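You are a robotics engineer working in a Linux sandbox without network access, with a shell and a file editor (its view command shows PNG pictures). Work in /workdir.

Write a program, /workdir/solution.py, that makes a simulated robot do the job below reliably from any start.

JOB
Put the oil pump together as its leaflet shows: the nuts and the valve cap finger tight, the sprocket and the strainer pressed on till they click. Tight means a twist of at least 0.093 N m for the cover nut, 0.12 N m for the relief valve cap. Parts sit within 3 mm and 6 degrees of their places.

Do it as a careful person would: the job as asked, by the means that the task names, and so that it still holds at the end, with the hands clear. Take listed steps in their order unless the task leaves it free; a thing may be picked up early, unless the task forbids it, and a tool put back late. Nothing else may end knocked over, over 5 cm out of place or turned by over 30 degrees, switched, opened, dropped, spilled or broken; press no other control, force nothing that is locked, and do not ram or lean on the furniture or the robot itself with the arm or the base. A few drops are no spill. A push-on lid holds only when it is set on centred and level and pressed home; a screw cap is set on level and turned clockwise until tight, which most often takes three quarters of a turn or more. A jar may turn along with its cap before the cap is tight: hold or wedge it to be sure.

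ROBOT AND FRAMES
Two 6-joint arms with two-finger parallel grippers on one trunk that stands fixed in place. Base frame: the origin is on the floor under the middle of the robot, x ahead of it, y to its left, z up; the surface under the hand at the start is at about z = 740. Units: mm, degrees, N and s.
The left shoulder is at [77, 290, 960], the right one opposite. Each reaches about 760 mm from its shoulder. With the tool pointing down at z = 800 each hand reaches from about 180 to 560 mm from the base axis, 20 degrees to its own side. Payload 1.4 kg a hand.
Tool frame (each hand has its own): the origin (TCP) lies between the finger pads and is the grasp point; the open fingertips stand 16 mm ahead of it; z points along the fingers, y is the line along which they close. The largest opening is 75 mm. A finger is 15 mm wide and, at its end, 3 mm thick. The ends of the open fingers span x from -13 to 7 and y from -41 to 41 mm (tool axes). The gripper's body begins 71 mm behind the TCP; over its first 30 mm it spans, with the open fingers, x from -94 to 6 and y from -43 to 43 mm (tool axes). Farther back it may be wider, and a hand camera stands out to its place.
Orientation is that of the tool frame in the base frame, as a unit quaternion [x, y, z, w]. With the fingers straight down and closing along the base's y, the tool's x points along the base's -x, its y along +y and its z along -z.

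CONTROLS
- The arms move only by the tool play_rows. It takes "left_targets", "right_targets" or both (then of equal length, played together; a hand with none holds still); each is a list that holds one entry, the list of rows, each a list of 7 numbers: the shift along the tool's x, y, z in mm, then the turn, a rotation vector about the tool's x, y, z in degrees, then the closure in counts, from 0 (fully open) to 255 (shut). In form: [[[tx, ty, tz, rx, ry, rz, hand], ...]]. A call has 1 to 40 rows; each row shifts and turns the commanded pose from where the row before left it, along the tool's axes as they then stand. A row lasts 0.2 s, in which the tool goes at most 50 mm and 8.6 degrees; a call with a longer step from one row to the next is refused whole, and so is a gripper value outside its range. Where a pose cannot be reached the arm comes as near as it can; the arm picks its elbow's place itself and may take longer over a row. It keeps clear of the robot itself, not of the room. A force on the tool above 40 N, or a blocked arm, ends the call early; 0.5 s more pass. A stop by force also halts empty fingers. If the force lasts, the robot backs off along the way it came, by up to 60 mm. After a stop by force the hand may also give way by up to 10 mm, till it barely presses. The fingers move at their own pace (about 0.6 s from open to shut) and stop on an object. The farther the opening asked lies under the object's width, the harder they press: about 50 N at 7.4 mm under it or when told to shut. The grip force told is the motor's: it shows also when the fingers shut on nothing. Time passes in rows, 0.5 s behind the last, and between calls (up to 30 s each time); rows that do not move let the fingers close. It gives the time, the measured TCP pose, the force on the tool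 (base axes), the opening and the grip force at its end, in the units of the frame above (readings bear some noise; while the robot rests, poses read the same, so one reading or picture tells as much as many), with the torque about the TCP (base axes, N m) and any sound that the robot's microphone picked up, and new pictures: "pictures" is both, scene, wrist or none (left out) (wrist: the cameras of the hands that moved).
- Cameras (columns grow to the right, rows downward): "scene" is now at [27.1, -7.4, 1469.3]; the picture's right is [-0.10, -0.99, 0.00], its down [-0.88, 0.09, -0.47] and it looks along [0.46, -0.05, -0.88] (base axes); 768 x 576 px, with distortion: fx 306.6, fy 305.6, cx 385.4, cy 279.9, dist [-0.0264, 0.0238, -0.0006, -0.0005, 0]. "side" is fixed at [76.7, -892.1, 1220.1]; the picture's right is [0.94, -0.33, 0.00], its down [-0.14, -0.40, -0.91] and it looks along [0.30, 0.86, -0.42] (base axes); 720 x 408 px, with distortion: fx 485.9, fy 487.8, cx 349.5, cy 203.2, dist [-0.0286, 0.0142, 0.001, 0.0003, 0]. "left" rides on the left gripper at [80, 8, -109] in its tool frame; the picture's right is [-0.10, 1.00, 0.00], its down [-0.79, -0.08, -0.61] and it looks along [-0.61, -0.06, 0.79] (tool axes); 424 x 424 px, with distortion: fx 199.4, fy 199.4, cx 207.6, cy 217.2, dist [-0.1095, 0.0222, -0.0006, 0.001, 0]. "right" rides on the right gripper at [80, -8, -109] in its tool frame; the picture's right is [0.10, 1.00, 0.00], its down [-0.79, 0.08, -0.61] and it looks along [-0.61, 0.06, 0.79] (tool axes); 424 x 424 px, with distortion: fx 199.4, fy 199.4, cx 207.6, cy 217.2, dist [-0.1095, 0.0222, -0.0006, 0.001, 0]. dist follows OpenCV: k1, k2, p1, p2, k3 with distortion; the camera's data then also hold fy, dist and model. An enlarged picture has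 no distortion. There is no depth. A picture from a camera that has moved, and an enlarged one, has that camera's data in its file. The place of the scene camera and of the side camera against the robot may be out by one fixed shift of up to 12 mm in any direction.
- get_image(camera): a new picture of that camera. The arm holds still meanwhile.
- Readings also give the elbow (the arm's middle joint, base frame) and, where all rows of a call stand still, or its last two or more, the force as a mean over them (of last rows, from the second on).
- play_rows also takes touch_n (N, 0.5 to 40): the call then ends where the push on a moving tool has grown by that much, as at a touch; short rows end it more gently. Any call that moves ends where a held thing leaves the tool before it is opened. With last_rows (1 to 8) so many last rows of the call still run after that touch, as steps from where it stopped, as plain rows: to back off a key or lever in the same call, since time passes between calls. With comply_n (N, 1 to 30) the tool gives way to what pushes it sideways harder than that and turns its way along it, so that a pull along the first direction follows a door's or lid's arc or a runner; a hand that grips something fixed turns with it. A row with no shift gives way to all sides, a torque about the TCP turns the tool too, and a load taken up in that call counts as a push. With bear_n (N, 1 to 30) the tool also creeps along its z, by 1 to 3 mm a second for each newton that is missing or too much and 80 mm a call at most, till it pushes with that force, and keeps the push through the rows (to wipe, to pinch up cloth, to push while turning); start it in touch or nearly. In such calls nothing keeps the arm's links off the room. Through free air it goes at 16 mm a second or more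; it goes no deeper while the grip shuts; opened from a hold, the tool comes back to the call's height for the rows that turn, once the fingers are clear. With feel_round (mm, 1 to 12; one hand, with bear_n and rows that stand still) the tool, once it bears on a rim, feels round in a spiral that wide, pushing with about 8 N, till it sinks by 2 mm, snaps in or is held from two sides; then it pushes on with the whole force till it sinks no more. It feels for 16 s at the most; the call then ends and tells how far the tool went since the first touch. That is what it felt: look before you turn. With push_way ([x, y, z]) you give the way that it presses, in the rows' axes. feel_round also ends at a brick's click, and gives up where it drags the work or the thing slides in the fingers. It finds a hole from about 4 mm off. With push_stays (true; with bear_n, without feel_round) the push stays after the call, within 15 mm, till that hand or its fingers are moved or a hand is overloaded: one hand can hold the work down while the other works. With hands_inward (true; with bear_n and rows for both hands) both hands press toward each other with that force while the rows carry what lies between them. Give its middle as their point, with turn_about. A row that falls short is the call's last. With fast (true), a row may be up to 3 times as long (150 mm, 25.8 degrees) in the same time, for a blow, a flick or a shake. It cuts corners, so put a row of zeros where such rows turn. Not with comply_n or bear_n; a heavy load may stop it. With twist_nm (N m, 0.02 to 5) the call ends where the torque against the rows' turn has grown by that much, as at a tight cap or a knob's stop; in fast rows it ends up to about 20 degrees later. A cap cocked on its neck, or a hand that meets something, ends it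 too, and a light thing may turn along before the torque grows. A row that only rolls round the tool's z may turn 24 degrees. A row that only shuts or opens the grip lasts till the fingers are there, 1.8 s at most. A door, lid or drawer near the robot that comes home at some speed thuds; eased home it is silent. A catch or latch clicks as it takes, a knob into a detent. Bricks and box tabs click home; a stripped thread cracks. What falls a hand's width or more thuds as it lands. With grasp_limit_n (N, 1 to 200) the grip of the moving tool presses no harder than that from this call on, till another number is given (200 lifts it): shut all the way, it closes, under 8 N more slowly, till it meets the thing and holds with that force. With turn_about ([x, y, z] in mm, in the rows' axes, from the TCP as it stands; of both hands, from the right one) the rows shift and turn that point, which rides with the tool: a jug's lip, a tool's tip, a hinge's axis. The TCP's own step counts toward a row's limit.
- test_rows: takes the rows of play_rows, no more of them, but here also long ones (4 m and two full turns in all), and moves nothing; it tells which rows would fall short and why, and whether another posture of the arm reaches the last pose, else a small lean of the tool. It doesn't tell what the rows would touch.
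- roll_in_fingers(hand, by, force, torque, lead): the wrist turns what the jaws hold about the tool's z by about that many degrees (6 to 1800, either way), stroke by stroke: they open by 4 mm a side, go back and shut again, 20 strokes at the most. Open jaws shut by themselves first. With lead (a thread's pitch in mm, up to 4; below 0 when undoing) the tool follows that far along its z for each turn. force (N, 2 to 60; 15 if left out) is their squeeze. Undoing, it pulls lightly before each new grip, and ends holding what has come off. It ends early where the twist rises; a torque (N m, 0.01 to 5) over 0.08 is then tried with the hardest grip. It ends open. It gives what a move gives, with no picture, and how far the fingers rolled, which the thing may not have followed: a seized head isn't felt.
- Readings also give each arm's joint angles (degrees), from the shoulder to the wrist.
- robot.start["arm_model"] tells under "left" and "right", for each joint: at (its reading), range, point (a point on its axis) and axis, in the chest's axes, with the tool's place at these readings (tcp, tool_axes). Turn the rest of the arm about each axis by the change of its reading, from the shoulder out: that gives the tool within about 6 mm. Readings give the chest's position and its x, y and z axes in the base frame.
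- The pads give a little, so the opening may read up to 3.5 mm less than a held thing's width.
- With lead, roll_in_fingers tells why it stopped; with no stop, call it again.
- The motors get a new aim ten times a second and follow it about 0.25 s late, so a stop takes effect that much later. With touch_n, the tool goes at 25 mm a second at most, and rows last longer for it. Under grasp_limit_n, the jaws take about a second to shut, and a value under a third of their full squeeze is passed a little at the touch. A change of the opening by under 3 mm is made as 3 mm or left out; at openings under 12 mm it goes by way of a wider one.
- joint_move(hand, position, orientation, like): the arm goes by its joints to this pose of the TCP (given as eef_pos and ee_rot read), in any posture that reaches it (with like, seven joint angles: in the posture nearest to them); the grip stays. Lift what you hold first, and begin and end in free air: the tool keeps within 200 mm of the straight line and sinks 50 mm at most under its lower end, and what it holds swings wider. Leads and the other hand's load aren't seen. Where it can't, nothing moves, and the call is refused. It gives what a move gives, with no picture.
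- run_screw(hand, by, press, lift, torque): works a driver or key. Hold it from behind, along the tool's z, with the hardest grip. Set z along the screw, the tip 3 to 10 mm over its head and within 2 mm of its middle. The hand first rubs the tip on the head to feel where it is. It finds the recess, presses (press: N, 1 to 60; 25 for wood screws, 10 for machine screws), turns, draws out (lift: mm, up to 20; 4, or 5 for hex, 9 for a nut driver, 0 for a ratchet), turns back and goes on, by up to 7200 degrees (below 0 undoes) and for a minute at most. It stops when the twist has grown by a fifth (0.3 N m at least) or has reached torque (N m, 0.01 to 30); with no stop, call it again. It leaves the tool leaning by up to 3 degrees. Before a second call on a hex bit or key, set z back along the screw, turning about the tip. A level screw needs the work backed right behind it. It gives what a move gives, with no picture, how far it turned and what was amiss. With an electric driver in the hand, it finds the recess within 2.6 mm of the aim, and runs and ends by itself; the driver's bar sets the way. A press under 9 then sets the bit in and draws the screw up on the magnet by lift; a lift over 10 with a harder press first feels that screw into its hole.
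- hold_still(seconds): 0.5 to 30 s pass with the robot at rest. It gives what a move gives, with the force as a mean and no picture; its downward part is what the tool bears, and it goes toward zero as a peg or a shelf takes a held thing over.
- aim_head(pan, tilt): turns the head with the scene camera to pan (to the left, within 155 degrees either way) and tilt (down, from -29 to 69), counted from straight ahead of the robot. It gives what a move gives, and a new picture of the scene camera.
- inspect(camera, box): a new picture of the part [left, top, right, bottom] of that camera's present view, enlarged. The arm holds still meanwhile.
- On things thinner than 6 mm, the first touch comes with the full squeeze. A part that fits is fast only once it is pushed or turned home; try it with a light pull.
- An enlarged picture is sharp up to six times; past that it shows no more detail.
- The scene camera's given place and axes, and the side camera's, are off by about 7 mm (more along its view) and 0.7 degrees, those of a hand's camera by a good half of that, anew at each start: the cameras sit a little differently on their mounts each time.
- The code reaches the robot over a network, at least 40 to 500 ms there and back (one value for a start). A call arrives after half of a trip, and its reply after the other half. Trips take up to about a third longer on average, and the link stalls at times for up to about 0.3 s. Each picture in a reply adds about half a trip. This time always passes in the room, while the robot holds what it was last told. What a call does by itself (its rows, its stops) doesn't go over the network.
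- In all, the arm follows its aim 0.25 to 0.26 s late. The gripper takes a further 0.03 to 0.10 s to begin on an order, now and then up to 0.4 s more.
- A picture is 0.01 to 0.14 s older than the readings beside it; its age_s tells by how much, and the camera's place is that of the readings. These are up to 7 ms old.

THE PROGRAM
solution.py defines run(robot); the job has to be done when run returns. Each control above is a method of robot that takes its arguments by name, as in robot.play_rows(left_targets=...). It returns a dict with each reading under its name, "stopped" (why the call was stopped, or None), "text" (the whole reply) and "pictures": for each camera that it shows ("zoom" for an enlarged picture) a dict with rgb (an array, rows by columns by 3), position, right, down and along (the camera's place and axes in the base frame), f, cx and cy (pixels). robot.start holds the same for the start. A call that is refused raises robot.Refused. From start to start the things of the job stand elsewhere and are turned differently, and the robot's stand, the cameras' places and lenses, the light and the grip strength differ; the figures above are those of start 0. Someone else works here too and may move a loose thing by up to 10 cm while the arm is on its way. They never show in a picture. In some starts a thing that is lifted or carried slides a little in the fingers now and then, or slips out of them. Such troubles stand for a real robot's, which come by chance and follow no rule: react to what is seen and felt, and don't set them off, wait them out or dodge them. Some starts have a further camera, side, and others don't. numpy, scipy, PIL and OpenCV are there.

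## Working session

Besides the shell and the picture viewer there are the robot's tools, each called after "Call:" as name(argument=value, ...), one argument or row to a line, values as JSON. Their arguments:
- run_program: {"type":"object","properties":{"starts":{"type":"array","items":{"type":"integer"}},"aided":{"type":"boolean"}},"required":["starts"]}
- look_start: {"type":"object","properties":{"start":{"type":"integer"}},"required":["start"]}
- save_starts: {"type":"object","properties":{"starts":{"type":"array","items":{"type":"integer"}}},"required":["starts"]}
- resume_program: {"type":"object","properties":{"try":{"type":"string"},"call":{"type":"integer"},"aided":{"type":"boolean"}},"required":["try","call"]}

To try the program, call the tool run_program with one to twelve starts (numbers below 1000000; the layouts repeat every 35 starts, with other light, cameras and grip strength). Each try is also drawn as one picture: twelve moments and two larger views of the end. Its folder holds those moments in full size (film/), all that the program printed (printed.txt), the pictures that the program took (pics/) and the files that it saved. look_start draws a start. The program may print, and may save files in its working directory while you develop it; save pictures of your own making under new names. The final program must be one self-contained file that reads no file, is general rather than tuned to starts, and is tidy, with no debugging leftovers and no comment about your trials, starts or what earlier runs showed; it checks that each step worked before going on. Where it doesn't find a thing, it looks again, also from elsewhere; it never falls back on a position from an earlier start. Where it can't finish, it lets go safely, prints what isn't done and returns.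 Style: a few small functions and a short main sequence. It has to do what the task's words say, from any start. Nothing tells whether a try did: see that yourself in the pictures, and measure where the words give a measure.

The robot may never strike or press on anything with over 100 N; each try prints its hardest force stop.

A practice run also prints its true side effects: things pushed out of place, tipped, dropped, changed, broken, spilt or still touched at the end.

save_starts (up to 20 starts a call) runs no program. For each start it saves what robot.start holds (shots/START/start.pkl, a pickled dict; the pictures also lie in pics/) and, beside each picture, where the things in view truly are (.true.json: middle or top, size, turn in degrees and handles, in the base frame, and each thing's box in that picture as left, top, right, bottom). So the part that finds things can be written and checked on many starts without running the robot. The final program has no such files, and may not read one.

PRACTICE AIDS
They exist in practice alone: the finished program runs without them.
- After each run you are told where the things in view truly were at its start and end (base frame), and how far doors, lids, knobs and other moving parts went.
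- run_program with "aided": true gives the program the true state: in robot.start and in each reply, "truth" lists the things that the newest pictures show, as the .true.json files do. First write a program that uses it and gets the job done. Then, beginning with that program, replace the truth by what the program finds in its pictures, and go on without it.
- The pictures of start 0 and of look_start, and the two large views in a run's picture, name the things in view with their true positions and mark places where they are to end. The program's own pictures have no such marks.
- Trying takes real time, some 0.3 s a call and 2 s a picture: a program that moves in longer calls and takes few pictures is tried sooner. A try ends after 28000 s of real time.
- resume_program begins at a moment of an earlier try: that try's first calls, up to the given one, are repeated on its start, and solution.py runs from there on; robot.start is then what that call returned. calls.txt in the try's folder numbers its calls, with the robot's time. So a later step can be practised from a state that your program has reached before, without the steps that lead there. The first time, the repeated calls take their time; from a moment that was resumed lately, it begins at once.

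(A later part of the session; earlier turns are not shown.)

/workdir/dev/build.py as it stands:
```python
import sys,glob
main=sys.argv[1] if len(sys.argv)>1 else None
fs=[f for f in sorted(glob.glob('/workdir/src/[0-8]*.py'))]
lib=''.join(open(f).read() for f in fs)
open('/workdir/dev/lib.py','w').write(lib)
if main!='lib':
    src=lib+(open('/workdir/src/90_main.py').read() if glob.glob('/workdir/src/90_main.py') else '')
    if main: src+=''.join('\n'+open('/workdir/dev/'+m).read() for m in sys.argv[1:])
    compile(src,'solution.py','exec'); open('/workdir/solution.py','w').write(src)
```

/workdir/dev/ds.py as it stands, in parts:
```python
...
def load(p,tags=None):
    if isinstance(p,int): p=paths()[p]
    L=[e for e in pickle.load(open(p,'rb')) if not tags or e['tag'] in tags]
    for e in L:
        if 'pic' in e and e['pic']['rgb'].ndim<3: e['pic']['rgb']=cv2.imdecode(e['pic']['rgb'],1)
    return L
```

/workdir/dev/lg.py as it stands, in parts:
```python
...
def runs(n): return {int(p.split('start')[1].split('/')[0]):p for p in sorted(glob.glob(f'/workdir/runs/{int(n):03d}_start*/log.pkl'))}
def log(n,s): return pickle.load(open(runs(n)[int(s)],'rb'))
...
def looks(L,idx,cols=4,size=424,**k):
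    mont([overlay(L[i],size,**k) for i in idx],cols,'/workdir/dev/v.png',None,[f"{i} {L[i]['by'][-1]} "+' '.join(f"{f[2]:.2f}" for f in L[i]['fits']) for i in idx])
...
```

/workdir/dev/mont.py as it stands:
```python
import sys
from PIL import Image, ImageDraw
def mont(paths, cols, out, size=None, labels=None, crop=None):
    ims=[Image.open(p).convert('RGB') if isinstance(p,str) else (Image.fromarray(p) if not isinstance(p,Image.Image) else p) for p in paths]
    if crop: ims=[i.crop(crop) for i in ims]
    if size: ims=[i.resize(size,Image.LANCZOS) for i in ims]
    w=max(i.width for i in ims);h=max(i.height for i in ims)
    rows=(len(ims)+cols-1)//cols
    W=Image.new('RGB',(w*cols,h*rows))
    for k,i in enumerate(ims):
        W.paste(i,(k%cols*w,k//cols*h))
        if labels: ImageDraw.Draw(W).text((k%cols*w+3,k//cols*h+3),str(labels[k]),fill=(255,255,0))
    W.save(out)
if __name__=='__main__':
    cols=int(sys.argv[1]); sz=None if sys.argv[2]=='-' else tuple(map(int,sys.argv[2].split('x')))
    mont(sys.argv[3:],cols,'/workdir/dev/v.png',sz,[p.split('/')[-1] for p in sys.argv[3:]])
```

```bash
cd /workdir; cat src/70_skills.py dev/d_e1.py dev/d_aid.py dev/d_log.py
```

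```text
# ---------------------------------------------------------------- handling

class Bench:
    """The arms and what is known of the things on the table."""

    def __init__(self, robot):
        self.robot, self.arms = robot, [Arm(robot, "left"), Arm(robot, "right")]
        self.body, self.things = None, []

    def besides(self, thing):
        return [other for other in self.things if other is not thing]

    def screens(self, thing):
        """The solids that may hide some of a thing."""
        return [other.solid for other in self.besides(thing) if other.kind is not LEAFLET
                and norm(other.middle - thing.middle) < (other.kind.shape.size + thing.kind.shape.size) / 2 + 90]

    def park(self, *arms):
        for arm in arms:
            if abs(arm.q - arm.parking).max() > 3:
                travel(arm, arm.parking, Relief(self.things))

    def hover(self, arm, tool, height, load=None):
        """Brings the tool over a pose, as near to that height above it as the arm reaches."""
        self.park(*(other for other in self.arms if other is not arm))
        q = arm.solve(np.array([raised(tool, h) for h in np.linspace(height, 0, 12)]))
        carried = () if load is None else apply(load.held, load.kind.shape.points[::7])
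        travel(arm, q[np.argmax(leeway(q) > 1)], Relief(self.besides(load)), carried)


def spot(bench, arm, thing, reach):
    """Looks at a resting thing with the hand's camera and corrects its pose."""
    shape = thing.kind.shape
    view = arm.look(thing.middle, shape.size + 2 * reach, bench.screens(thing))
    lean = 0.3 if tilt_of(thing.pose) < 3 else 3
    score, pose = view.locate(shape, thing.kind.variants(thing.pose), reach, (15, 15, 0.02, lean, lean, 15))
    if score < 0.35:
        raise Trouble(f"the {thing.kind.name} is not where it was")
    thing.pose = pose


def regard(arm, thing):
    """Looks at the thing in the hand and corrects how it is held."""
    shape, thing.pose = thing.kind.shape, arm.pose @ thing.held
    view = arm.look(thing.middle, shape.size + 14)
    score, pose = view.locate(shape, [thing.pose], 5, (3, 1, 0.03, 1, 3, 3), arm.pose[:3, :3], level=False)
    if score < 0.3:
        raise Trouble(f"the {thing.kind.name} is not seen in the hand")
    thing.pose, thing.held = pose, inv(arm.pose) @ pose


def nearest_grasp(thing, tool):
    """The thing's grasp that comes nearest to a tool pose."""
    tools = thing.pose @ grasps(thing)
    return tools[np.argmax((tools[:, :3, :3] * tool[:3, :3]).sum((1, 2)))]


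def take(bench, thing, arm, grasp):
    """Picks a thing up."""
    tool, width = thing.pose @ grasp, thing.kind.grip[2]
    arm.open_to(OPEN)
    bench.hover(arm, tool, 80)
    spot(bench, arm, thing, 25)
    tool = nearest_grasp(thing, tool)
    arm.slide(raised(tool, HOVER), 12)
    arm.open_to(width + 2 * GAP)
    spot(bench, arm, thing, 6)
    tool = nearest_grasp(thing, tool)
    arm.descend(tool, (16, 4, 0), 0.8)
    arm.open_to(0, grasp_limit_n=thing.kind.squeeze)
    if abs(arm.width + 1.5 - width) > 3.5:
        raise Trouble(f"the fingers missed the {thing.kind.name}")
    thing.held = inv(arm.pose) @ thing.pose
    arm.sink(-HOVER, 8)
    regard(arm, thing)


def let_go(arm, thing, rise=HOVER):
    thing.pose, thing.held = arm.pose @ thing.held, None
    arm.open_to(arm.width + 2 * GAP)
    arm.sink(-rise, 8)


def set_down(bench, thing, arm, goal):
    """Stands the held thing on the table."""
    bench.hover(arm, goal @ inv(thing.held), HOVER, thing)
    regard(arm, thing)
    arm.descend(goal @ inv(thing.held), (6,), 2)
    arm.slide(raised(goal, -3) @ inv(thing.held), 2)
    let_go(arm, thing)
    thing.pose = goal


@dataclass
class Place:
    """Where on the body a part goes.  The heights are those of the part's foot: home, where it starts
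    to go in, and where the hand lets go of it.  It fits every period degrees from yaw (0: anyhow)."""
    kind: Kind
    x: float
    y: float
    home: float
    mouth: float
    release: float
    period: float = 0
    yaw: float = 0

    def at(self, z, yaw=0):
        return frame((self.x, self.y, z), (0, 0, self.yaw + yaw))


def aim(bench, arm, thing, place, z):
    """The tool pose that holds the thing upright at a height over its place, as the hand's camera sees them."""
    regard(arm, thing)
    screens = [other.solid for other in bench.things if other.fitted or other is thing]
    view = arm.look(apply(bench.body.pose, (0.8 * place.x, place.y, DECK_Z)), 190, screens)
    score, body = view.locate(BODY.shape, [bench.body.pose], 6, (2, 2, 2, 0.2, 0.2, 0.2), level=False)
    if score < 0.3:
        raise Trouble("the pump body is not seen")
    yaw = yaw_of(inv(body @ place.at(0)) @ thing.pose)
    return body @ place.at(z, yaw - wrap(yaw, place.period) if place.period else yaw) @ inv(thing.held)


def bring(bench, thing, place):
    """Fetches a part and holds it just over its place.  Returns the arm and the tool's pose at the mouth."""
    goals = np.array([bench.body.pose @ place.at(place.release, yaw) for yaw in np.arange(0, 360, place.period or 10)])
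    rise = max(place.mouth, DECK_Z) + 20 - place.release
    for _ in range(3):
        transfer, final = plan(bench.arms, thing, goals, bench.besides(thing), rise)
        arm = transfer.arm
        take(bench, thing, arm, transfer.grasp)
        if final:
            break
        set_down(bench, thing, arm, transfer.goal)
    bench.hover(arm, transfer.goal @ inv(thing.held), rise, thing)
    arm.descend(aim(bench, arm, thing, place, place.mouth), (12, 8), 1)
    tool = aim(bench, arm, thing, place, place.mouth)
    arm.descend(tool, (5, 3, 1.5), 0.45)
    return arm, tool


def stroke_range(bench, thing):
    """The arm, grasp and range of turns about the thing's axis that suit screwing best."""
    held, step = grasps(thing)[:len(PITCHES)], 10
    tools = thing.pose @ spin(2, np.arange(0, 360, step))[:, None] @ held
    relief, best = Relief(bench.besides(thing)), (np.inf,)
    for arm, length in product(bench.arms, (60, 120, 180)):
        costs = effort(arm, tools, thing.kind.grip[2], relief, 20)
        costs = np.max([np.roll(costs, -k, 0) for k in range(length // step + 1)], 0) + 400 / length
        end, pitch = np.unravel_index(costs.argmin(), costs.shape)
        if costs.min() < best[0]:
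            best = costs.min(), arm, tools[end, pitch], length
    if best[0] == np.inf:
        raise Trouble(f"no way was found to turn the {thing.kind.name}")
    return best[1:]


def swing(arm, axis, angle, step=8, drop=0):
    """Commanded frames that turn the tool about the upright line through a point."""
    now, count = forward(arm.q), int(np.ceil(abs(angle) / step))
    tools = np.array([raised(turned_about(arm.pose, axis, (0, 0, angle * u)), -drop * u) for u in np.arange(1, count + 1) / count])
    frames = forward(arm.solve(tools))
    lean = frame(turn=arm.aim[:3, :3] @ now[:3, :3].T)
    for T in frames:
        T[:3, :3], T[:3, 3] = lean[:3, :3] @ T[:3, :3], T[:3, 3] + arm.aim[:3, 3] - now[:3, 3]
    return frames


def put(b,place):
    t=first(b,place.kind)
    arm,tool=bring(b,t,place);say(t.kind.name,arm.name);status(b,arm,t,'over')
    depth=lambda:tool[2,3]-arm.pose[2,3]
    arm.sink(1.5+6);status(b,arm,t,'try')
    if depth()<2.5 and t.kind not in(NUT,CAP): arm.bear(6,feel_round=3);status(b,arm,t,'feel')
    if t.kind in(DRIVE,COVER,IDLER,PLUNGER,SPRING):
        for _ in range(8):
            left=place.mouth-place.release-depth()+(3 if place.home==place.release else 0)
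            if left<1: break
            z=depth();arm.sink(min(left,12));status(b,arm,t,'down')
            if depth()-z<2:
                if left>6: arm.bear(6,feel_round=3);status(b,arm,t,'feel')
                else: break
    if t.kind in(SPROCKET,STRAINER):
        for _ in range(8):
            arm.sink(5);status(b,arm,t,'press')
            if arm.reply[arm.name+'_force'][2]>10: break
        for f in (12,20,30): arm.bear(f,rest=8);status(b,arm,t,f'bear{f}')
    if t.kind in(NUT,CAP):
        axis=apply(b.body.pose,(place.x,place.y,0))
        arm.bear(4);status(b,arm,t,'bear')
        if t.kind is CAP: arm.bear(10);status(b,arm,t,'bear10')
        ang=[a for a in range(10,130,10) if leeway(arm.solve(turned_about(arm.pose,axis,(0,0,-a))))>2 and Relief(b.besides(t)).headroom(turned_about(arm.pose,axis,(0,0,-a)),np.zeros((0,3)))>0]
        ang=[a for k,a in enumerate(ang) if a==10*k+10]
        if ang: arm.bear(4 if t.kind is NUT else 10,swing(arm,axis,-ang[-1]),1,twist_nm=.2);status(b,arm,t,f'turn {ang[-1]}')
    regard(arm,t);status(b,arm,t,'end')
    let_go(arm,t,35);yaw=yaw_of(inv(b.body.pose)@t.pose);z=t.pose[2,3]-740 if t.kind in(NUT,CAP,SPROCKET,STRAINER) else place.home
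    t.pose=b.body.pose@frame((place.x,place.y,z),(0,0,yaw));t.fitted=True
    v=arm.look(t.middle,t.kind.shape.size+20,b.screens(t));sc,P=v.locate(t.kind.shape,v.depths(t.pose,4,3),6,(2,2,4,1,1,8),level=False);say('  seen %.2f'%sc,twist(inv(b.body.pose)@P))
    if t.kind in(NUT,CAP):
        if sc>.35: t.pose=P
        arm,last,length=stroke_range(b,t);axis=t.pose[:3,3];w=t.kind.grip[2];say('  strokes',arm.name,length,'lean',round(180-tilt_of(last)))
        start=turned_about(last,axis,(0,0,length-wrap(yaw_of(last)*0,60)));off=(yaw_of(frame(turn=np.c_[last[:3,1],np.cross(UP,last[:3,1]),UP]))-90-yaw_of(t.pose))%60
        n=length-off if off>5 else length-off;start=turned_about(last,axis,(0,0,n))
        arm.open_to(w+12);b.hover(arm,start,25);arm.descend(start,(12,3,0),.8);total=0;stops=0
        for k in range(14):
            arm.open_to(0);t.held=inv(arm.pose)@t.pose;before=arm.pose
            if k==0 or t.kind is CAP and k<3: arm.bear(4 if t.kind is NUT else 10,swing(arm,axis,-n),1,twist_nm=.2)
            else: arm.play(swing(arm,axis,-n),twist_nm=.2)
            did=-twist(arm.pose@inv(before))[5];total+=did;status(b,arm,t,f'stroke {did:.0f} total {total:.0f}');stops+=bool(arm.stopped)
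            if stops==2 and t.kind is NUT and place.y>0:
                for _ in range(4): arm.play(swing(arm,axis,-5,2.5));status(b,arm,t,'over')
            t.pose=frame((*axis[:2],t.pose[2,3]),(0,0,yaw_of(arm.pose@t.held)));t.held=None;arm.open_to(w+12)
            if k%2==0 or stops:
                v=arm.look(t.middle,t.kind.shape.size+20,b.screens(t));sc,P=v.locate(t.kind.shape,v.depths(t.pose,2,3),4,(.5,.5,4,.5,.5,8),level=False);say('  seen %.2f'%sc,twist(inv(b.body.pose)@P),'exp yaw %.0f'%yaw_of(inv(b.body.pose)@t.pose))
                if sc>.35: last=raised(last,P[2,3]-t.pose[2,3]);t.pose=raised(t.pose,P[2,3]-t.pose[2,3])
            if stops==2: break
            at=twist(arm.pose@inv(last))[5];back=60*int((length+5-at)//60);n=at+back
            if back: arm.play(swing(arm,axis,back))
            arm.slide(turned_about(last,axis,(0,0,n)))
        arm.sink(-30,8)
    return t
def run(robot):
  try:
    b=aided_bench(robot);x=b.body.pose[0,3]
    D,I,C=Place(DRIVE,DRIVE_X,0,15.9,40.6,15.9),Place(IDLER,IDLER_X,0,26.3,51.3,38,45),Place(COVER,0,0,50.4,100.2,50.4,360)
    N=[Place(NUT,*s,57.4,67.3,62) for s in STUDS]
    P,S,V,K,R=Place(PLUNGER,VALVE_X,0,30,72,62),Place(SPRING,VALVE_X,0,50,71.3,57.5),Place(CAP,VALVE_X,0,65.7,74,66),Place(SPROCKET,DRIVE_X,0,85,100.2,85),Place(STRAINER,SOCKET_X,0,30,52,30)
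    for place in {491:[R,P,S,V],340:[P,S,V,R],431:[D,I,C,N[1]],460:[D,C,K,N[1]]}[round(x)]:
        if place is I: place.yaw=22.5-yaw_of(inv(b.body.pose)@t.pose)
        try: t=put(b,place)
        except Trouble as e:
            say('TROUBLE',e)
            for a in b.arms: a.open_to(min(a.width+10,75));a.sink(-30,8)
            for u in b.things: u.held=None
    b.park(*b.arms)
  except Trouble as e: say('TROUBLE',e)
  finally: dump()
def aided_bench(robot):
    b=Bench(robot)
    for a in b.arms: a.play(eased([a.q,a.parking]))
    r=robot.aim_head(pan=0,tilt=60);base=View(r['pictures']['scene'])
    TT=list({(t['name'],*t['centre']):t for t in robot.start['truth']+r['truth'] if 'size' in t}.values())
    def zoom(P,f):
        size=base.extent*base.focal[0]/f;c=np.clip(base.pixels(np.array(P,float)),size/2+1,base.extent-size/2-1)
        return View(robot.inspect(camera='scene',box=[*map(float,np.r_[c-size/2,c+size/2])])['pictures']['zoom'])
    for t in TT:
        if t['name'] not in KINDS: continue
        K=KINDS[t['name']];h=t['size'][2];T=frame((*t['centre'][:2],t['centre'][2]-h/2 if t['centre'][2]-h/2>743 else 740),(0,0,t['yaw']))
        if K in(BODY,COVER):
            v=zoom(t['centre'],1500);R=[v.locate(K.shape,[T@spin(2,a) for a in A],25,(15,15,15,2,2,8)) for A in([0],[180])]
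            if R[1][0]>R[0][0]: T=T@spin(2,180)
        if t['tilt']:
            v=zoom(t['centre'],1800);G=[frame(t['centre'])@spin(2,az)@spin(1,t['tilt'])@frame((0,0,-h/2)) for az in range(0,360,10)]
            sc,T=v.locate(K.shape,G,20,(15,15,.1,3,3,10),keep=5);T[:2,3]+=t['centre'][:2]-apply(T,(0,0,h/2))[:2]
            if t['tilt']>60: T[2,3]+=740-apply(T,K.shape.points)[:,2].min()
        b.things.append(Thing(K,T))
        if K is BODY: b.body=b.things[-1]
    white=(cv2.blur(base.rgb,(3,3)).min(2)>190).astype(np.uint8);white[330:]=0;white[:,:230]=0
    n,lab,st,_=cv2.connectedComponentsWithStats(white);k=1+st[1:,4].argmax();x,y,w,h=st[k,:4]
    P=base.on_level(np.array([x+w/2,y+h-3.]),740);b.things.append(Thing(LEAFLET,frame((P[0]+97,P[1],740))))
    LOG.append(dict(tag='bench',truth=TT,body=b.body.pose,things=[(t.kind.name,t.pose) for t in b.things]))
    for a in b.arms:
        m=calibrate(a,b.body,Relief(b.things));b.park(a);say(a.name,'cal',m,'off',a.offsets,'mag %.4f'%a.magnify,'mount',twist(a.mount@inv(a.bracket))[:3])
    return b
def first(b,K): return next(t for t in b.things if t.kind is K and not t.fitted)
def status(b,arm,thing,label):
    P=inv(b.body.pose)@arm.pose@thing.held;r=arm.reply
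    say(f"  {label}: at",P[:3,3],'tilt %.1f'%tilt_of(P),'yaw %.0f'%yaw_of(P),'F',r[arm.name+'_force'],'Mz',r[arm.name+'_wrist_torque'][2],'w',arm.width,(arm.stopped or '')[:110],LOG[-1].get('extra') or '')
import pickle,time,traceback,inspect as _insp
LOG=[];T0=time.process_time()
KINDS={'oil pump body':BODY,'drive gear':DRIVE,'idler gear':IDLER,'pump cover':COVER,'relief plunger':PLUNGER,'relief spring':SPRING,'cover nut':NUT,'drive sprocket':SPROCKET,'relief valve cap':CAP,'pickup strainer':STRAINER,'gear board':GEAR_BOARD,'valve board':VALVE_BOARD}
NAMES={id(v.shape):k for k,v in KINDS.items()};NAMES[id(PADS)]='pads'
np.set_printoptions(precision=1,suppress=True,linewidth=200)
def _stack(): return [f.name for f in traceback.extract_stack()[:-2] if f.name not in('<module>','run','<genexpr>','<lambda>') and not f.name.startswith('_')][-6:]
def say(*a): LOG.append(dict(tag='say',text=' '.join(map(str,a))))
_note=Arm.note
def note(s,r):
    _note(s,r);s.reply=r
    LOG.append(dict(tag='move',hand=s.name,t=r['time_s'],q=s.q.copy(),pose=s.pose,w=s.width,F=r[s.name+'_force'],M=r[s.name+'_wrist_torque'],stopped=s.stopped,by=_stack(),text=r.get('text'),extra={k:v for k,v in r.items() if not k.startswith(('left','right','chest','head','stopped')) and k not in('pictures','text','arm_model','truth','stopped','time_s')}))
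Arm.note=note
_play=Arm.play
def play(s,frames=(),*a,**k):
    aim=frames[-1] if len(frames) else s.aim
    _play(s,frames,*a,**k);LOG[-1]['aim']=aim;LOG[-1]['opt']=k
Arm.play=play
_slide=Arm.slide
def slide(s,T,*a,**k):
    _slide(s,T,*a,**k);LOG[-1]['wantpose']=T
Arm.slide=slide
_look=Arm.look
def look(s,*a,**k):
    v=_look(s,*a,**k)
    v.entry=dict(tag='look',hand=s.name,by=_stack(),jpg=cv2.imencode('.png',v.rgb)[1],camera=v.camera,focal=v.focal,centre=v.centre,pose=s.pose,q=s.q.copy(),w=s.width,fits=[],
        screens=[(next((n for n,K in KINDS.items() if K.shape.prisms is p),None),T) for p,T in v.screens]);LOG.append(v.entry);return v
Arm.look=look
_locate=View.locate
def locate(s,shape,guesses,*a,**k):
    r=_locate(s,shape,guesses,*a,**k)
    if hasattr(s,'entry'): s.entry['fits'].append((NAMES.get(id(shape)),guesses[0],*r))
    return r
View.locate=locate
_plan=plan
def plan(arms,thing,*a,**k):
    t=time.process_time();r=_plan(arms,thing,*a,**k);x=r[0];lean=lambda T:round(180-tilt_of(T))
    LOG.append(dict(tag='say',text=f"plan {thing.kind.name} {x.arm.name} final={r[1]} cost {x.cost:.1f} lean {lean(thing.pose@x.grasp)}>{lean(x.goal@x.grasp)} q {x.arm.solve(thing.pose@x.grasp).round()} {x.arm.solve(x.goal@x.grasp).round()} {time.process_time()-t:.1f}s"));return r
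def dump():
    pickle.dump(LOG,open('log.pkl','wb'));print('cpu',round(time.process_time()-T0),'calls',sum(e['tag']=='move' for e in LOG),'looks',sum(e['tag']=='look' for e in LOG))
```

```bash
cd /workdir; cat dev/lg.py dev/says.py dev/free.py dev/mock.py dev/geo2.py; ls runs | tail; ls runs/014* 
```

```text
from lib import *
import sys,pickle,glob
sys.path.insert(0,'/workdir/dev')
from mont import mont
np.set_printoptions(precision=1,suppress=True,linewidth=200)
KINDS={'oil pump body':BODY,'drive gear':DRIVE,'idler gear':IDLER,'pump cover':COVER,'relief plunger':PLUNGER,'relief spring':SPRING,'cover nut':NUT,'drive sprocket':SPROCKET,'relief valve cap':CAP,'pickup strainer':STRAINER,'gear board':GEAR_BOARD,'valve board':VALVE_BOARD}
SH={k:v.shape for k,v in KINDS.items()};SH['pads']=PADS
def runs(n): return {int(p.split('start')[1].split('/')[0]):p for p in sorted(glob.glob(f'/workdir/runs/{int(n):03d}_start*/log.pkl'))}
def log(n,s): return pickle.load(open(runs(n)[int(s)],'rb'))
def view(e):
    C=e['camera'];v=View(dict(rgb=cv2.imdecode(e['jpg'],1),right=C[:3,0],down=C[:3,1],along=C[:3,2],position=C[:3,3],f=e['focal'][0],fy=e['focal'][1],cx=e['centre'][0],cy=e['centre'][1]),C)
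    v.screens=[(SH[n].prisms if n else fingers(e['w']),T) for n,T in e['screens'] if n or 'pose' in e];return v
def overlay(e,size=424,raw=False,guess=False):
    v=view(e);k=size/v.rgb.shape[1];im=cv2.resize(v.rgb,None,fx=k,fy=k,interpolation=cv2.INTER_CUBIC)
    for name,G,sc,T in [] if raw else e['fits']:
        if name not in SH: continue
        if name=='pads': v.screens=[]
        for P,col in [(G,(255,0,255))]*guess+[(T,(0,255,0))]:
            for p in v.trace(SH[name],P,500)[1]: cv2.circle(im,tuple(int(round(c)) for c in ((p+.5)*k-.5)*8),4,col,-1,cv2.LINE_AA,3)
    return im
def looks(L,idx,cols=4,size=424,**k):
    mont([overlay(L[i],size,**k) for i in idx],cols,'/workdir/dev/v.png',None,[f"{i} {L[i]['by'][-1]} "+' '.join(f"{f[2]:.2f}" for f in L[i]['fits']) for i in idx])
def table(L,a=0,b=None,short=False):
    for i,e in list(enumerate(L))[a:b]:
        if e['tag']=='say': print(i,e['text'])
        elif e['tag']=='look': print(i,'LOOK',e['by'][-1],[(f[0],round(f[2],2),str(twist(frame(-apply(f[1],SH[f[0]].middle))@f[3]@inv(f[1])@frame(apply(f[1],SH[f[0]].middle))))) for f in e['fits'] if f[0] in SH][:3])
        elif e['tag']=='move' and not short: print(i,e['hand'][0],'/'.join(x for x in e['by'][-5:] if x not in('play','follow','note'))[-24:],apply(e['pose'],PINCH),*(('err',apply(e['pose'],PINCH)-apply(e['wantpose'],PINCH)) if 'wantpose' in e else ()),'F',np.array(e['F']),'Mz',e['M'][2],'w',e['w'],(e['stopped'] or '')[:90],e['extra'] or '')
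if __name__=='__main__':
    L=log(sys.argv[2],sys.argv[3]);A=[int(x) for x in sys.argv[4:]]
    if sys.argv[1]=='t': table(L,*A)
    elif sys.argv[1]=='s': table(L,*A,short=True)
    else:
        idx=[i for i,e in list(enumerate(L))[slice(*A) if len(A)==2 else slice(None)] if e['tag']=='look'] if len(A) in(0,2) else A
        looks(L,idx,cols=min(len(idx),5 if len(idx)>8 else 4),size=380 if len(idx)>8 else 424,raw=sys.argv[1]=='r',guess=sys.argv[1]=='g')
from lg import *
for s in [int(x) for x in sys.argv[2:]] or runs(sys.argv[1]):
    print('=====',s)
    for i,e in enumerate(log(sys.argv[1],s)):
        if e['tag']=='say': print(i,e['text'][:260])
from lg import *
out=[]
for s in runs(sys.argv[1]):
    L=log(sys.argv[1],s);B=[e for e in L if e['tag']=='bench'][0]
    for i,e in enumerate(L):
        if e['tag']=='look' and e['by'][-1] in('spot','regard'):
            n,G,sc,T=e['fits'][0];v=view(e);K=KINDS[n]
            s2,T2=v.locate(K.shape,[g for d in v.depths(T,14,7) for g in K.variants(d,3)],8,(15,15,15,1,1,15),level=False,keep=4)
            c=apply(T2,(0,0,0));t=min((t for t in B['truth'] if t['name']==n),key=lambda t:norm(t['centre'][:2]-c[:2]))
            print(s,i,n[-8:],e['by'][-1],'%.2f>%.2f'%(sc,s2),'dist %.0f'%norm(v.eye-c),'deep %.1f%%'%(100*(norm(v.eye-c)/norm(v.eye-T[:3,3])-1)),c-(*t['centre'][:2],740) if e['by'][-1]=='spot' else (inv(e['pose'])@T2)[:3,3]-(inv(e['pose'])@T)[:3,3])
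            e['fits']=[(n,T,s2,T2)]
            if s in(13,28): out.append(e)
out=[e for e in out if e['fits'][0][0]!='x'][:]
looks(out,[i for i in range(len(out)) if i not in(3,4,9,10,17,18,23,24)][:24],6,315)
"""crash test: perfect kinematic robot, vision answers with its guess"""
import sys,pickle,glob,json,os,numpy as np
sys.path.insert(0,'/workdir');os.chdir('/tmp')
import solution as S
from scipy.spatial.transform import Rotation
class Refused(Exception): pass
class Robot:
    Refused=Refused
    def __init__(s,n):
        s.start=pickle.load(open(f'/workdir/shots/{n}/start.pkl','rb'));s.t=0;s.looks=0
        s.start['truth']=[t for f in glob.glob(f'/workdir/shots/{n}/pics/*.true.json') for t in json.load(open(f))['things']]
        s.T={h:S.frame(s.start[h+'_eef_pos'],Rotation.from_quat(s.start[h+'_ee_rot']).as_matrix()) for h in('left','right')};s.w={h:75. for h in s.T}
    def reply(s):
        r=dict(stopped=None,time_s=s.t,text='',pictures=s.start['pictures'],truth=[])
        for h,T in s.T.items(): r.update({h+'_eef_pos':T[:3,3].copy(),h+'_ee_rot':Rotation.from_matrix(T[:3,:3]).as_quat(),h+'_grip_width':s.w[h],h+'_force':[0,0,0],h+'_wrist_torque':[0,0,0]})
        return r
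    def play_rows(s,**k):
        for h in s.T:
            if h+'_targets' in k:
                rows=k[h+'_targets'][0];assert 1<=len(rows)<=40;json.dumps(k);s.t+=.2*len(rows)+.9
                for r in rows:
                    assert np.linalg.norm(r[:3])<=50 and np.linalg.norm(r[3:6])<=8.6*(3 if k.get('fast') else 1),r
                    s.T[h]=s.T[h]@S.frame(r[:3],r[3:6])
                s.w[h]=75*(1-r[6]/255)
                if r[6]==255 and B: s.w[h]=min((t for t in B[0].things if t.kind.grip),key=lambda t:np.linalg.norm(S.apply(t.pose,(t.kind.grip[0],0,t.kind.grip[1]))-S.apply(s.T[h],S.PINCH))).kind.grip[2]-1
        r=s.reply()
        if 'twist_nm' in k and np.random.rand()<.3: r['stopped']='twist'
        return r
    def aim_head(s,**k): return s.reply()
    def inspect(s,camera,box):
        p=s.start['pictures'][camera];H,W=p['rgb'].shape[:2];assert 0<=box[0]<box[2]<=W and 0<=box[1]<box[3]<=H,box;s.t+=.5;s.looks+=1
        return dict(pictures=dict(zoom=p))
B=[];_i=S.Bench.__init__
def init(s,*a): _i(s,*a);B[:]=[s]
S.Bench.__init__=init
S.View.locate=lambda s,shape,G,*a,**k:(.7,G[0] if len(G) not in(3,5,9) else G[len(G)//2])
S.View.fit=lambda s,shape,T,*a,**k:(.7,T)
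if __name__=='__main__':
    for n in sys.argv[1:]:
        S.LOG.clear();r=Robot(n);S.run(r);print('start',n,'time',round(r.t),'looks',r.looks)
        for e in S.LOG:
            if e['tag']=='say' and e['text'][0]!=' ': print('  ',e['text'])
from lib import *
from ds import *
import time
def MOUNT(side): return frame((80.1,7.85*side,-109.2),Rotation.from_matrix(np.c_[(-.0976*side,.9952,0),(-.787,-.0772*side,-.612),(-.609,-.0597*side,.791)]).as_matrix())
def wview(e):
    side=1 if e['hand']=='left' else -1
    return View(e['pic'],frame((60,300*side,960))@forward(e['q'])@MOUNT(side))
def draw(v,items,up=2,crop=None):
    im=cv2.resize(v.rgb,None,fx=up,fy=up,interpolation=cv2.INTER_CUBIC);allp=[]
    for k,(s,T) in enumerate(items):
        _,px,n=v.trace(s,T,3000);allp.append(px)
        for p in px: cv2.circle(im,tuple(int(round(c)) for c in ((p+.5)*up-.5)*8),5,[(0,255,0),(255,0,255),(0,255,255),(255,255,0)][k%4],-1,cv2.LINE_AA,3)
    if crop:
        p=np.vstack(allp)*up
        if len(p):
            c=(p.min(0)+p.max(0))/2;h=max(np.ptp(p,axis=0))*crop/2
            im=cv2.getRectSubPix(im,(int(2*h),int(2*h)),tuple(map(float,c)))
    return im
def gearw(p): return toothed(8,[(p['r0'],p['w0']),(p['r1'],p['w1']),(p['r2'],p['w2'])])
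M={}
M['idler gear']=(lambda p:Shape([Prism(0,p['h'],gearw(p),holes=[disc(p['rb'])],mouth=p['cb'])]),dict(r0=11.5,w0=2.6,r1=16,w1=2.6,r2=20,w2=.8,h=25,rb=5,cb=1.5),['h'],45)
M['drive gear']=(lambda p:Shape([Prism(0,p['z0'],disc(p['rs']),top=None,foot=p['cs']),Prism(p['z0'],p['z1'],gearw(p)),Prism(p['z1'],p['h'],disc(p['r']),top=p['c'])]),dict(r0=10.5,w0=2.45,r1=16,w1=2.7,r2=19.8,w2=.9,z0=10.5,z1=35.5,h=84,rs=5.9,cs=1.2,r=6,c=1.8),['r2','r1'],45)
M['drive sprocket']=(lambda p:Shape([Prism(0,p['t'],toothed(18,[(p['r0'],p['w0']),(26,p['w1'])])),Prism(p['t'],p['z1'],disc(p['r']),top=None),Prism(p['z1'],p['h'],disc(p['r']),top=p['c'])]),dict(t=5,r0=21.8,w0=2.8,w1=.7,r=11.5,z1=16,h=19,c=1.8),[],20)
M['cover nut']=(lambda p:Shape([Prism(0,p['t'],disc(8)),Prism(p['t'],p['h'],hexagon(p['af']),holes=[disc(p['rb'])])],step=.8),dict(t=1.5,h=13,af=13,rb=4.1),[],60)
M['relief plunger']=(lambda p:Shape([Prism(0,22,disc(p['r']),top=p['c'])],step=.8),dict(r=7.9,c=.3),[],0)
M['relief valve cap']=(lambda p:Shape([Prism(0,p['z0'],disc(p['rs']),top=None),Prism(p['z0'],p['z1'],disc(13.5)),Prism(p['z1'],p['h'],hexagon(p['af']))],step=1),dict(z0=6,rs=7.9,z1=8.5,h=19,af=22),[],60)
M['pump cover']=(lambda p:Shape([Prism(0,p['t'],oblong(116,84,p['rc']),holes=[disc(p['rh'],p['x0'],0),disc(p['rh'],p['x1'],p['y1']),disc(p['rh'],p['x1'],-p['y1'])]),Prism(p['t'],p['h'],disc(p['r'],p['bx']),holes=[disc(p['rb'],p['bx'])])],step=2),dict(t=8,rc=10,rh=4.5,x0=47,x1=-46,y1=30,h=30,r=13,bx=-16,rb=6.3),[],360)
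M['pickup strainer']=(lambda p:Shape([Prism(0,p['z0'],disc(p['r']),foot=p['c']),Prism(p['z0'],p['z1'],disc(p['r']),foot=None),Prism(p['z1'],p['z2'],disc(p['r'])),Prism(p['z3'],p['h'],disc(24,n=36),top=p['c2'])]),dict(r=8.8,c=1.2,z0=7,z1=10,z2=50,z3=56,h=68,c2=2),[],0)
M['relief spring']=(lambda p:Shape([Prism(0,p['h'],disc(7),holes=[disc(p['ri'])])],step=1),dict(h=26,ri=4.9),[],0)
M['cover nut']=(lambda p:Shape([Prism(0,p['t'],disc(8),top=p['c']),Prism(p['t'],p['h'],hexagon(p['af']),holes=[disc(p['rb'])])],step=.8),dict(t=2,c=.5,h=12.4,af=12,rb=3.9),[],60)
M['relief plunger']=(lambda p:Shape([Prism(0,22,disc(p['r']),top=p['c'],foot=p['c2'])],step=.8),dict(r=8,c=.6,c2=.8),[],0)
M['relief valve cap']=(lambda p:Shape([Prism(0,p['z0'],disc(p['rs']),top=None),Prism(p['z0'],p['z1'],disc(13.5)),Prism(p['z1'],p['h'],hexagon(p['af']),top=p['c'])],step=1),dict(z0=6.5,rs=7.8,z1=8.5,h=19.3,af=22,c=1),[],60)
def init(name,e,shape):
    t=e['thing'];v=wview(e);h=t['size'][2];per=M[name][3]
    T=frame(t['centre'])@spin(2,t['yaw'])
    G=[T@spin(2,a)@frame((0,0,-h/2)) for a in (np.arange(0,per,per/8) if 0<per<360 else [0])]
    if t['tilt']: G=[frame(t['centre'])@spin(2,az)@spin(1,t['tilt'])@spin(2,a)@frame((0,0,-h/2)) for az in range(0,360,15) for a in (np.arange(0,per,per/4) if 0<per<360 else [0])]
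    G=[g if k==1 else frame((v.eye-t['centre'])*(1-k))@g for g in G for k in (.94,1,1.06)]
    return (v,*v.locate(shape,G,45,(15,15,15,6,6,10),level=False,keep=5))
def refine(make,p,fixed,obs,its=8,reach=2.0):
    keys=[k for k in p if k not in fixed]
    for it in range(its):
        s=make(p);H=np.zeros((len(keys),)*2);g=np.zeros(len(keys));sc=[]
        alt=[]
        for k in keys:
            s2=make({**p,k:p[k]+1e-4});alt.append((s2.points-s.points)/1e-4 if len(s2.points)==len(s.points) else np.zeros_like(s.points))
        for o in obs:
            v=o[0];o[1],o[2]=v.fit(s,o[2],(15,15,15,6,6,10),reach=2.5);T=o[2];sc.append(o[1])
            k=s.seen(T,v.eye);P=apply(T,s.points[k]);px=v.pixels(P);k=k[v.inside(px)];P=apply(T,s.points[k]);px=v.pixels(P)
            al=v.pixels(P+.1*s.tangents[k]@T[:3,:3].T)-px;n=unit(al[:,::-1]*(1,-1)+1e-12)
            off,st=v.edges_near(px,n,reach*(1.5 if it<its//2 else 1))
            J=np.stack([((v.pixels(P+.01*d[k]@T[:3,:3].T)-px)*n).sum(1)/.01 for d in alt],1)
            c=apply(T,s.middle)
            K=np.stack([((v.pixels(apply(frame(c)@frame(.01*x[:3],.01*x[3:])@frame(-c),P))-px)*n).sum(1)/.01 for x in np.eye(6)],1)
            w=st/(1+(off/(1.5 if it<its//2 else .8))**2)**1.5
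            KK=K.T*w@K+np.diag(1/np.array([15,15,15,6,6,10.])**2);KJ=K.T*w@J
            H+=J.T*w@J-KJ.T@np.linalg.solve(KK,KJ);g+=J.T@(w*off)-KJ.T@np.linalg.solve(KK,K.T@(w*off))
        d=np.linalg.solve(H+np.eye(len(keys))*3,g)
        for k,x in zip(keys,d): p[k]+=float(np.clip(1.3*x,-.7,.7))
    sd=np.sqrt(np.diag(np.linalg.inv(H+np.eye(len(keys))*.1)))
    print({k:(round(p[k],2),round(float(x),2)) for k,x in zip(keys,sd)},np.round(sc,2))
    return p
if __name__=='__main__':
    P=pickle.load(open('parts.pkl','rb'));ims=[];lab=[]
    for name in sys.argv[1].split(','):
        name=[k for k in M if name in k][0]
        make,p,fixed,per=M[name];s=make(p);t0=time.time()
        obs=[list(init(name,e,s)) for e in P[name][:20]];print(name,time.time()-t0,np.round([o[1] for o in obs],2))
        good=[o for o in obs if o[1]>.6*max(x[1] for x in obs)]
        p=refine(make,p,fixed,good,12);s=make(p)
        for o in good[:int(sys.argv[2])]: ims.append(draw(o[0],[(s,o[2])],3,1.15));lab.append(round(o[1],2))
    mont(ims,4,'v.png',(400,400),lab)
011_start19
011_start8
012_start19
012_start8
013_start19
013_start8
014_start13
014_start19
014_start28
014_start32
runs/014_start13:
calls.txt
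film
film.png
log.pkl
pics
printed.txt
solution.py

runs/014_start19:
calls.txt
film
film.png
log.pkl
pics
printed.txt
solution.py

runs/014_start28:
calls.txt
film
film.png
log.pkl
pics
printed.txt
solution.py

runs/014_start32:
calls.txt
film
film.png
log.pkl
pics
printed.txt
solution.py
```

View /workdir/start0/pics/000_scene.png

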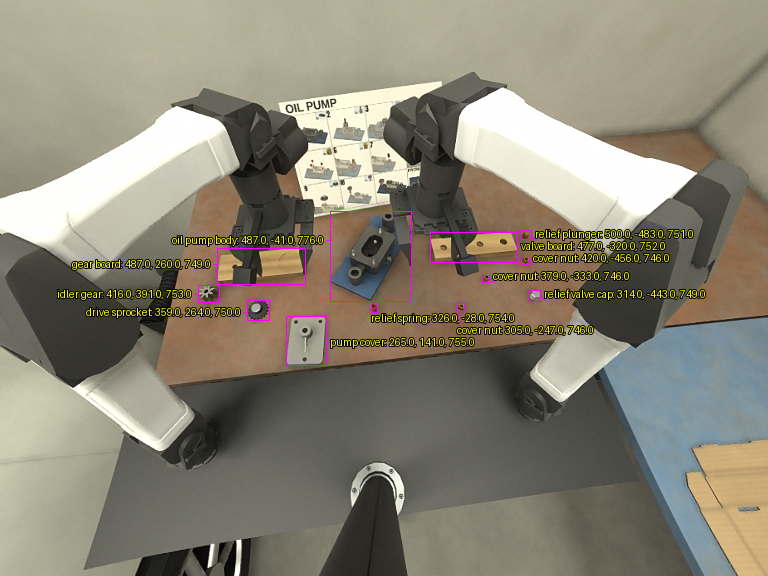

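```bash
cd /workdir/dev; export OPENBLAS_NUM_THREADS=1; python3 build.py lib; python3 says.py 14 19 32 | cut -c1-200
```

```text
===== 19
23 left cal [1.1 0.9 1.4 0.5 0.3 1.4 0.7 2.3] off [-0.3 -0.   0.9 -2.3 -1.5 -1.2] mag 0.9994 mount [ 3.1 -0.2 -2.4]
42 right cal [2.  0.8 1.  1.1 0.3 0.5 1.8 0.9] off [ 0.7  0.   0.7 -2.9  1.6  3.4] mag 1.0018 mount [ 3.8 -0.9 -5. ]
43 plan drive gear left final=True cost 1.8 lean 16>16 q [-8. 56. 58. 52.  2.  0.] [-39.  47.  70.  48.   3.   5.] 0.0s
70 drive gear left
71   over: at [-15.2   0.2  40.9] tilt 0.2 yaw -150 F [0.2, -1.0, -1.8] Mz 0.01 w 11.2  
73   try: at [-14.6   0.4  34.8] tilt 0.3 yaw -150 F [1.8, -1.3, -1.9] Mz -0.06 w 11.2  
75   down: at [-15.    0.4  23. ] tilt 0.3 yaw -150 F [-0.9, -0.1, -0.9] Mz -0.03 w 11.2  
77   down: at [-14.3   0.9  15.2] tilt 0.5 yaw -150 F [0.7, 0.6, 0.1] Mz -0.03 w 11.2  
79   down: at [-14.3   0.9  15.1] tilt 0.5 yaw -150 F [0.7, -0.4, 1.3] Mz -0.05 w 11.2  
81   end: at [-14.1   1.   15.1] tilt 0.7 yaw -150 F [0.7, -0.4, 1.3] Mz -0.05 w 11.2  
85   seen 0.68 [ -14.7    1.4   11.8   -0.3   -0.5 -149.7]
86 plan idler gear left final=True cost 1.7 lean 16>16 q [ 17.  31. 116.  23.  13.  43.] [-41.  58.  57.  58.  15.  54.] 0.0s
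101 TROUBLE the left arm was stopped: stopped in row 6 (left hand): the held thing left the tool; the commanded pose is now the measured one
106 plan cover left final=True cost 1.6 lean 8>8 q [  7.  31. 119.  35.   9. -62.] [-31.  53.  64.  64.  10. -92.] 0.0s
129 cover left
130   over: at [ 0.9 -0.2 99. ] tilt 0.6 yaw 0 F [-1.9, 2.0, -2.3] Mz -0.02 w 26.6  
132   try: at [ 1.2 -0.5 94.2] tilt 0.4 yaw 0 F [0.3, 0.2, -1.5] Mz 0.01 w 26.6  
134   down: at [ 1.2 -0.2 82.5] tilt 0.4 yaw 0 F [-1.4, 1.4, -2.1] Mz 0.01 w 26.6  
136   down: at [ 1.4 -0.3 71.2] tilt 0.4 yaw 0 F [0.1, 0.1, -0.8] Mz -0.01 w 26.6  
138   down: at [ 1.3 -0.2 59. ] tilt 0.4 yaw 0 F [-0.1, 0.6, -2.2] Mz 0.03 w 26.6  
140   down: at [ 1.7 -0.5 52.2] tilt 0.6 yaw 0 F [0.2, 0.5, 0.6] Mz 0.0 w 26.6  
142   down: at [ 1.8 -0.5 51.9] tilt 0.4 yaw 0 F [1.1, 0.3, 4.2] Mz -0.02 w 26.6  
144   feel: at [ 2.4 -0.9 51.2] tilt 1.5 yaw 0 F [2.2, 2.1, 5.0] Mz -0.11 w 26.6  {'the left tool went since the first touch': [-0.2, 0.2, -0.9]}
146   down: at [ 2.5 -1.1 51. ] tilt 1.7 yaw 0 F [1.5, 1.6, 7.4] Mz -0.07 w 26.6  
148   end: at [ 1.6 -0.9 51.6] tilt 0.6 yaw 0 F [1.5, 1.6, 7.4] Mz -0.07 w 26.6  
152   seen 0.83 [ 1.  -0.2 52.2  0.1  0.2  0.3]
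153 plan nut left final=True cost 1.0 lean 0>0 q [-64.  49.  86.  46.   2.  18.] [ -29.   54.   62.   66.    2. -100.] 0.0s
180 nut left
181   over: at [-45.9  30.6  67.8] tilt 0.3 yaw 111 F [-1.0, 0.7, -1.2] Mz -0.03 w 12.0  
183   try: at [-45.7  30.7  67.4] tilt 0.5 yaw 111 F [2.7, -0.3, 2.2] Mz 0.01 w 12.0  
185   bear: at [-45.7  30.7  67.3] tilt 0.5 yaw 111 F [2.9, -0.4, 3.5] Mz 0.01 w 12.0  
187   turn 10: at [-45.4  30.9  67. ] tilt 0.9 yaw 101 F [-2.5, 1.6, 3.1] Mz -0.02 w 12.0  
189   end: at [-45.4  30.7  67. ] tilt 0.6 yaw 101 F [-2.5, 1.6, 3.1] Mz -0.02 w 12.0  
191 TROUBLE the left arm cannot reach that far
===== 32
23 left cal [1.2 0.5 0.8 0.7 0.7 1.6 1.5 1.1] off [-0.3  0.   1.5  1.2  0.2  2. ] mag 0.9991 mount [ 0.6  2.3 -1.5]
42 right cal [0.5 0.6 0.4 1.1 0.8 0.6 0.9 1.3] off [-0.5  0.3  0.9 -0.  -0.2  4.2] mag 0.9931 mount [ 3.5 -0.4 -5.4]
43 plan drive gear left final=True cost 0.9 lean 0>0 q [-48.  26. 110.  42.   0.  76.] [-38.  46.  71.  60.   0.  95.] 0.1s
72 drive gear left
73   over: at [-17.3   1.8  42.6] tilt 0.7 yaw 0 F [0.9, -0.2, -2.9] Mz -0.02 w 11.0  
75   try: at [-17.1   1.9  36.5] tilt 0.8 yaw 0 F [-0.2, 0.0, -0.6] Mz 0.0 w 11.0  
77   down: at [-17.1   1.8  24.8] tilt 0.7 yaw 0 F [0.1, 0.7, -1.4] Mz -0.04 w 11.0  
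79   down: at [-17.    0.9  16. ] tilt 0.6 yaw 0 F [-0.5, -0.7, 2.2] Mz 0.0 w 11.0  
81   down: at [-16.4   0.7  16.2] tilt 0.6 yaw 0 F [0.5, -0.3, 1.9] Mz -0.01 w 11.0  
83   end: at [-16.1   0.4  16.1] tilt 0.5 yaw 0 F [0.5, -0.3, 1.9] Mz -0.01 w 11.0  
87   seen 0.48 [-16.   -0.1  14.3  -0.4  -0.1   0.6]
88 plan cover left final=True cost 1.0 lean 0>0 q [ 10.  19. 135.  24.  -0. -65.] [-27.  49.  70.  59.   0. -89.] 0.0s
114 cover left
115   over: at [  0.9  -0.4 100.1] tilt 0.2 yaw 0 F [0.8, -1.7, -1.8] Mz 0.03 w 26.8  
117   try: at [ 1.1 -0.5 92.9] tilt 0.2 yaw 0 F [1.9, -0.7, -1.8] Mz -0.01 w 26.8  
119   down: at [ 1.2 -0.6 83.1] tilt 0.4 yaw 0 F [1.3, 0.3, -1.5] Mz -0.03 w 26.8  
121   down: at [ 1.3 -0.6 72.3] tilt 0.4 yaw 0 F [-0.9, 0.1, -3.0] Mz -0.01 w 26.8  
123   down: at [ 1.9 -0.9 60.1] tilt 0.5 yaw 0 F [-0.7, 0.0, -2.5] Mz 0.0 w 26.8  
125   down: at [ 2.  -0.7 51.8] tilt 0.5 yaw 0 F [0.3, 0.4, 0.4] Mz -0.01 w 26.8  
127   down: at [ 1.8 -0.4 51.6] tilt 0.5 yaw 0 F [1.0, -0.9, 3.0] Mz 0.01 w 26.8  
129   end: at [ 1.8 -0.4 51.7] tilt 0.7 yaw 0 F [1.0, -0.9, 3.0] Mz 0.01 w 26.8  
133   seen 0.80 [ 1.4 -0.2 52.4  0.2 -0.  -0. ]
134 plan sprocket left final=True cost 0.8 lean 0>0 q [ 26.  33. 115.  29.  -0. -44.] [-38.  46.  70.  62.   0.  95.] 0.1s
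138 TROUBLE the sprocket is not where it was
143 plan nut right final=True cost 4.5 lean 31>31 q [ 5. 56. 75. 20. 13. 20.] [42. 55. 61. 31.  1. -2.] 0.0s
148 TROUBLE the nut is not where it was
```

```bash
cd /workdir; cat runs/014_start32/printed.txt | tail -30 | cut -c1-600; python3 -c "
import json,glob
seen={}
for f in glob.glob('shots/*/pics/*.true.json'):
    for t in json.load(open(f))['things']:
        if 'size' in t: seen.setdefault(t['name'],set()).add(tuple(t['size']))
for k,v in seen.items(): print(k,v)
"
```

```text
cpu 8 calls 89 looks 38
oil pump body {(250.0, 120.0, 72.0)}
drive gear {(40.0, 40.0, 83.0)}
idler gear {(40.0, 40.0, 25.0)}
pump cover {(116.0, 84.0, 30.0)}
relief plunger {(16.0, 16.0, 22.0)}
relief spring {(14.0, 14.0, 28.0)}
cover nut {(16.0, 16.0, 13.0)}
drive sprocket {(52.0, 52.0, 20.0)}
relief valve cap {(27.0, 27.0, 19.0)}
pickup strainer {(48.0, 48.0, 68.0)}
valve board {(230.0, 64.0, 24.0)}
gear board {(224.0, 80.0, 18.0)}
oil pump leaflet {(420.0, 193.0, 265.0)}
```

```bash
cd /workdir/dev; export OPENBLAS_NUM_THREADS=1; cat > raw1.py <<'E'
from lg import *
out=[]
for s in runs(14):
    L=log(14,s)
    for i,e in enumerate(L):
        if e['tag']=='look' and e['fits'] and e['fits'][0][0] in sys.argv[1].split(','): out.append(e);print(s,i,e['by'][-1],e['fits'][0][0])
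looks(out,list(range(len(out)))[:20],5,380,raw=len(sys.argv)>2)
E
python3 raw1.py "cover nut,drive sprocket,relief valve cap" r
```

```text
13 129 spot relief valve cap
13 132 spot relief valve cap
19 156 spot cover nut
19 159 spot cover nut
19 166 regard cover nut
19 168 regard cover nut
19 173 regard cover nut
19 188 regard cover nut
28 143 spot relief valve cap
28 146 spot relief valve cap
28 153 regard relief valve cap
28 155 regard relief valve cap
28 159 regard relief valve cap
28 177 regard relief valve cap
28 181 put relief valve cap
28 193 put relief valve cap
28 207 put relief valve cap
28 216 put relief valve cap
28 224 put relief valve cap
28 232 put relief valve cap
28 240 put relief valve cap
32 137 spot drive sprocket
32 147 spot cover nut
```

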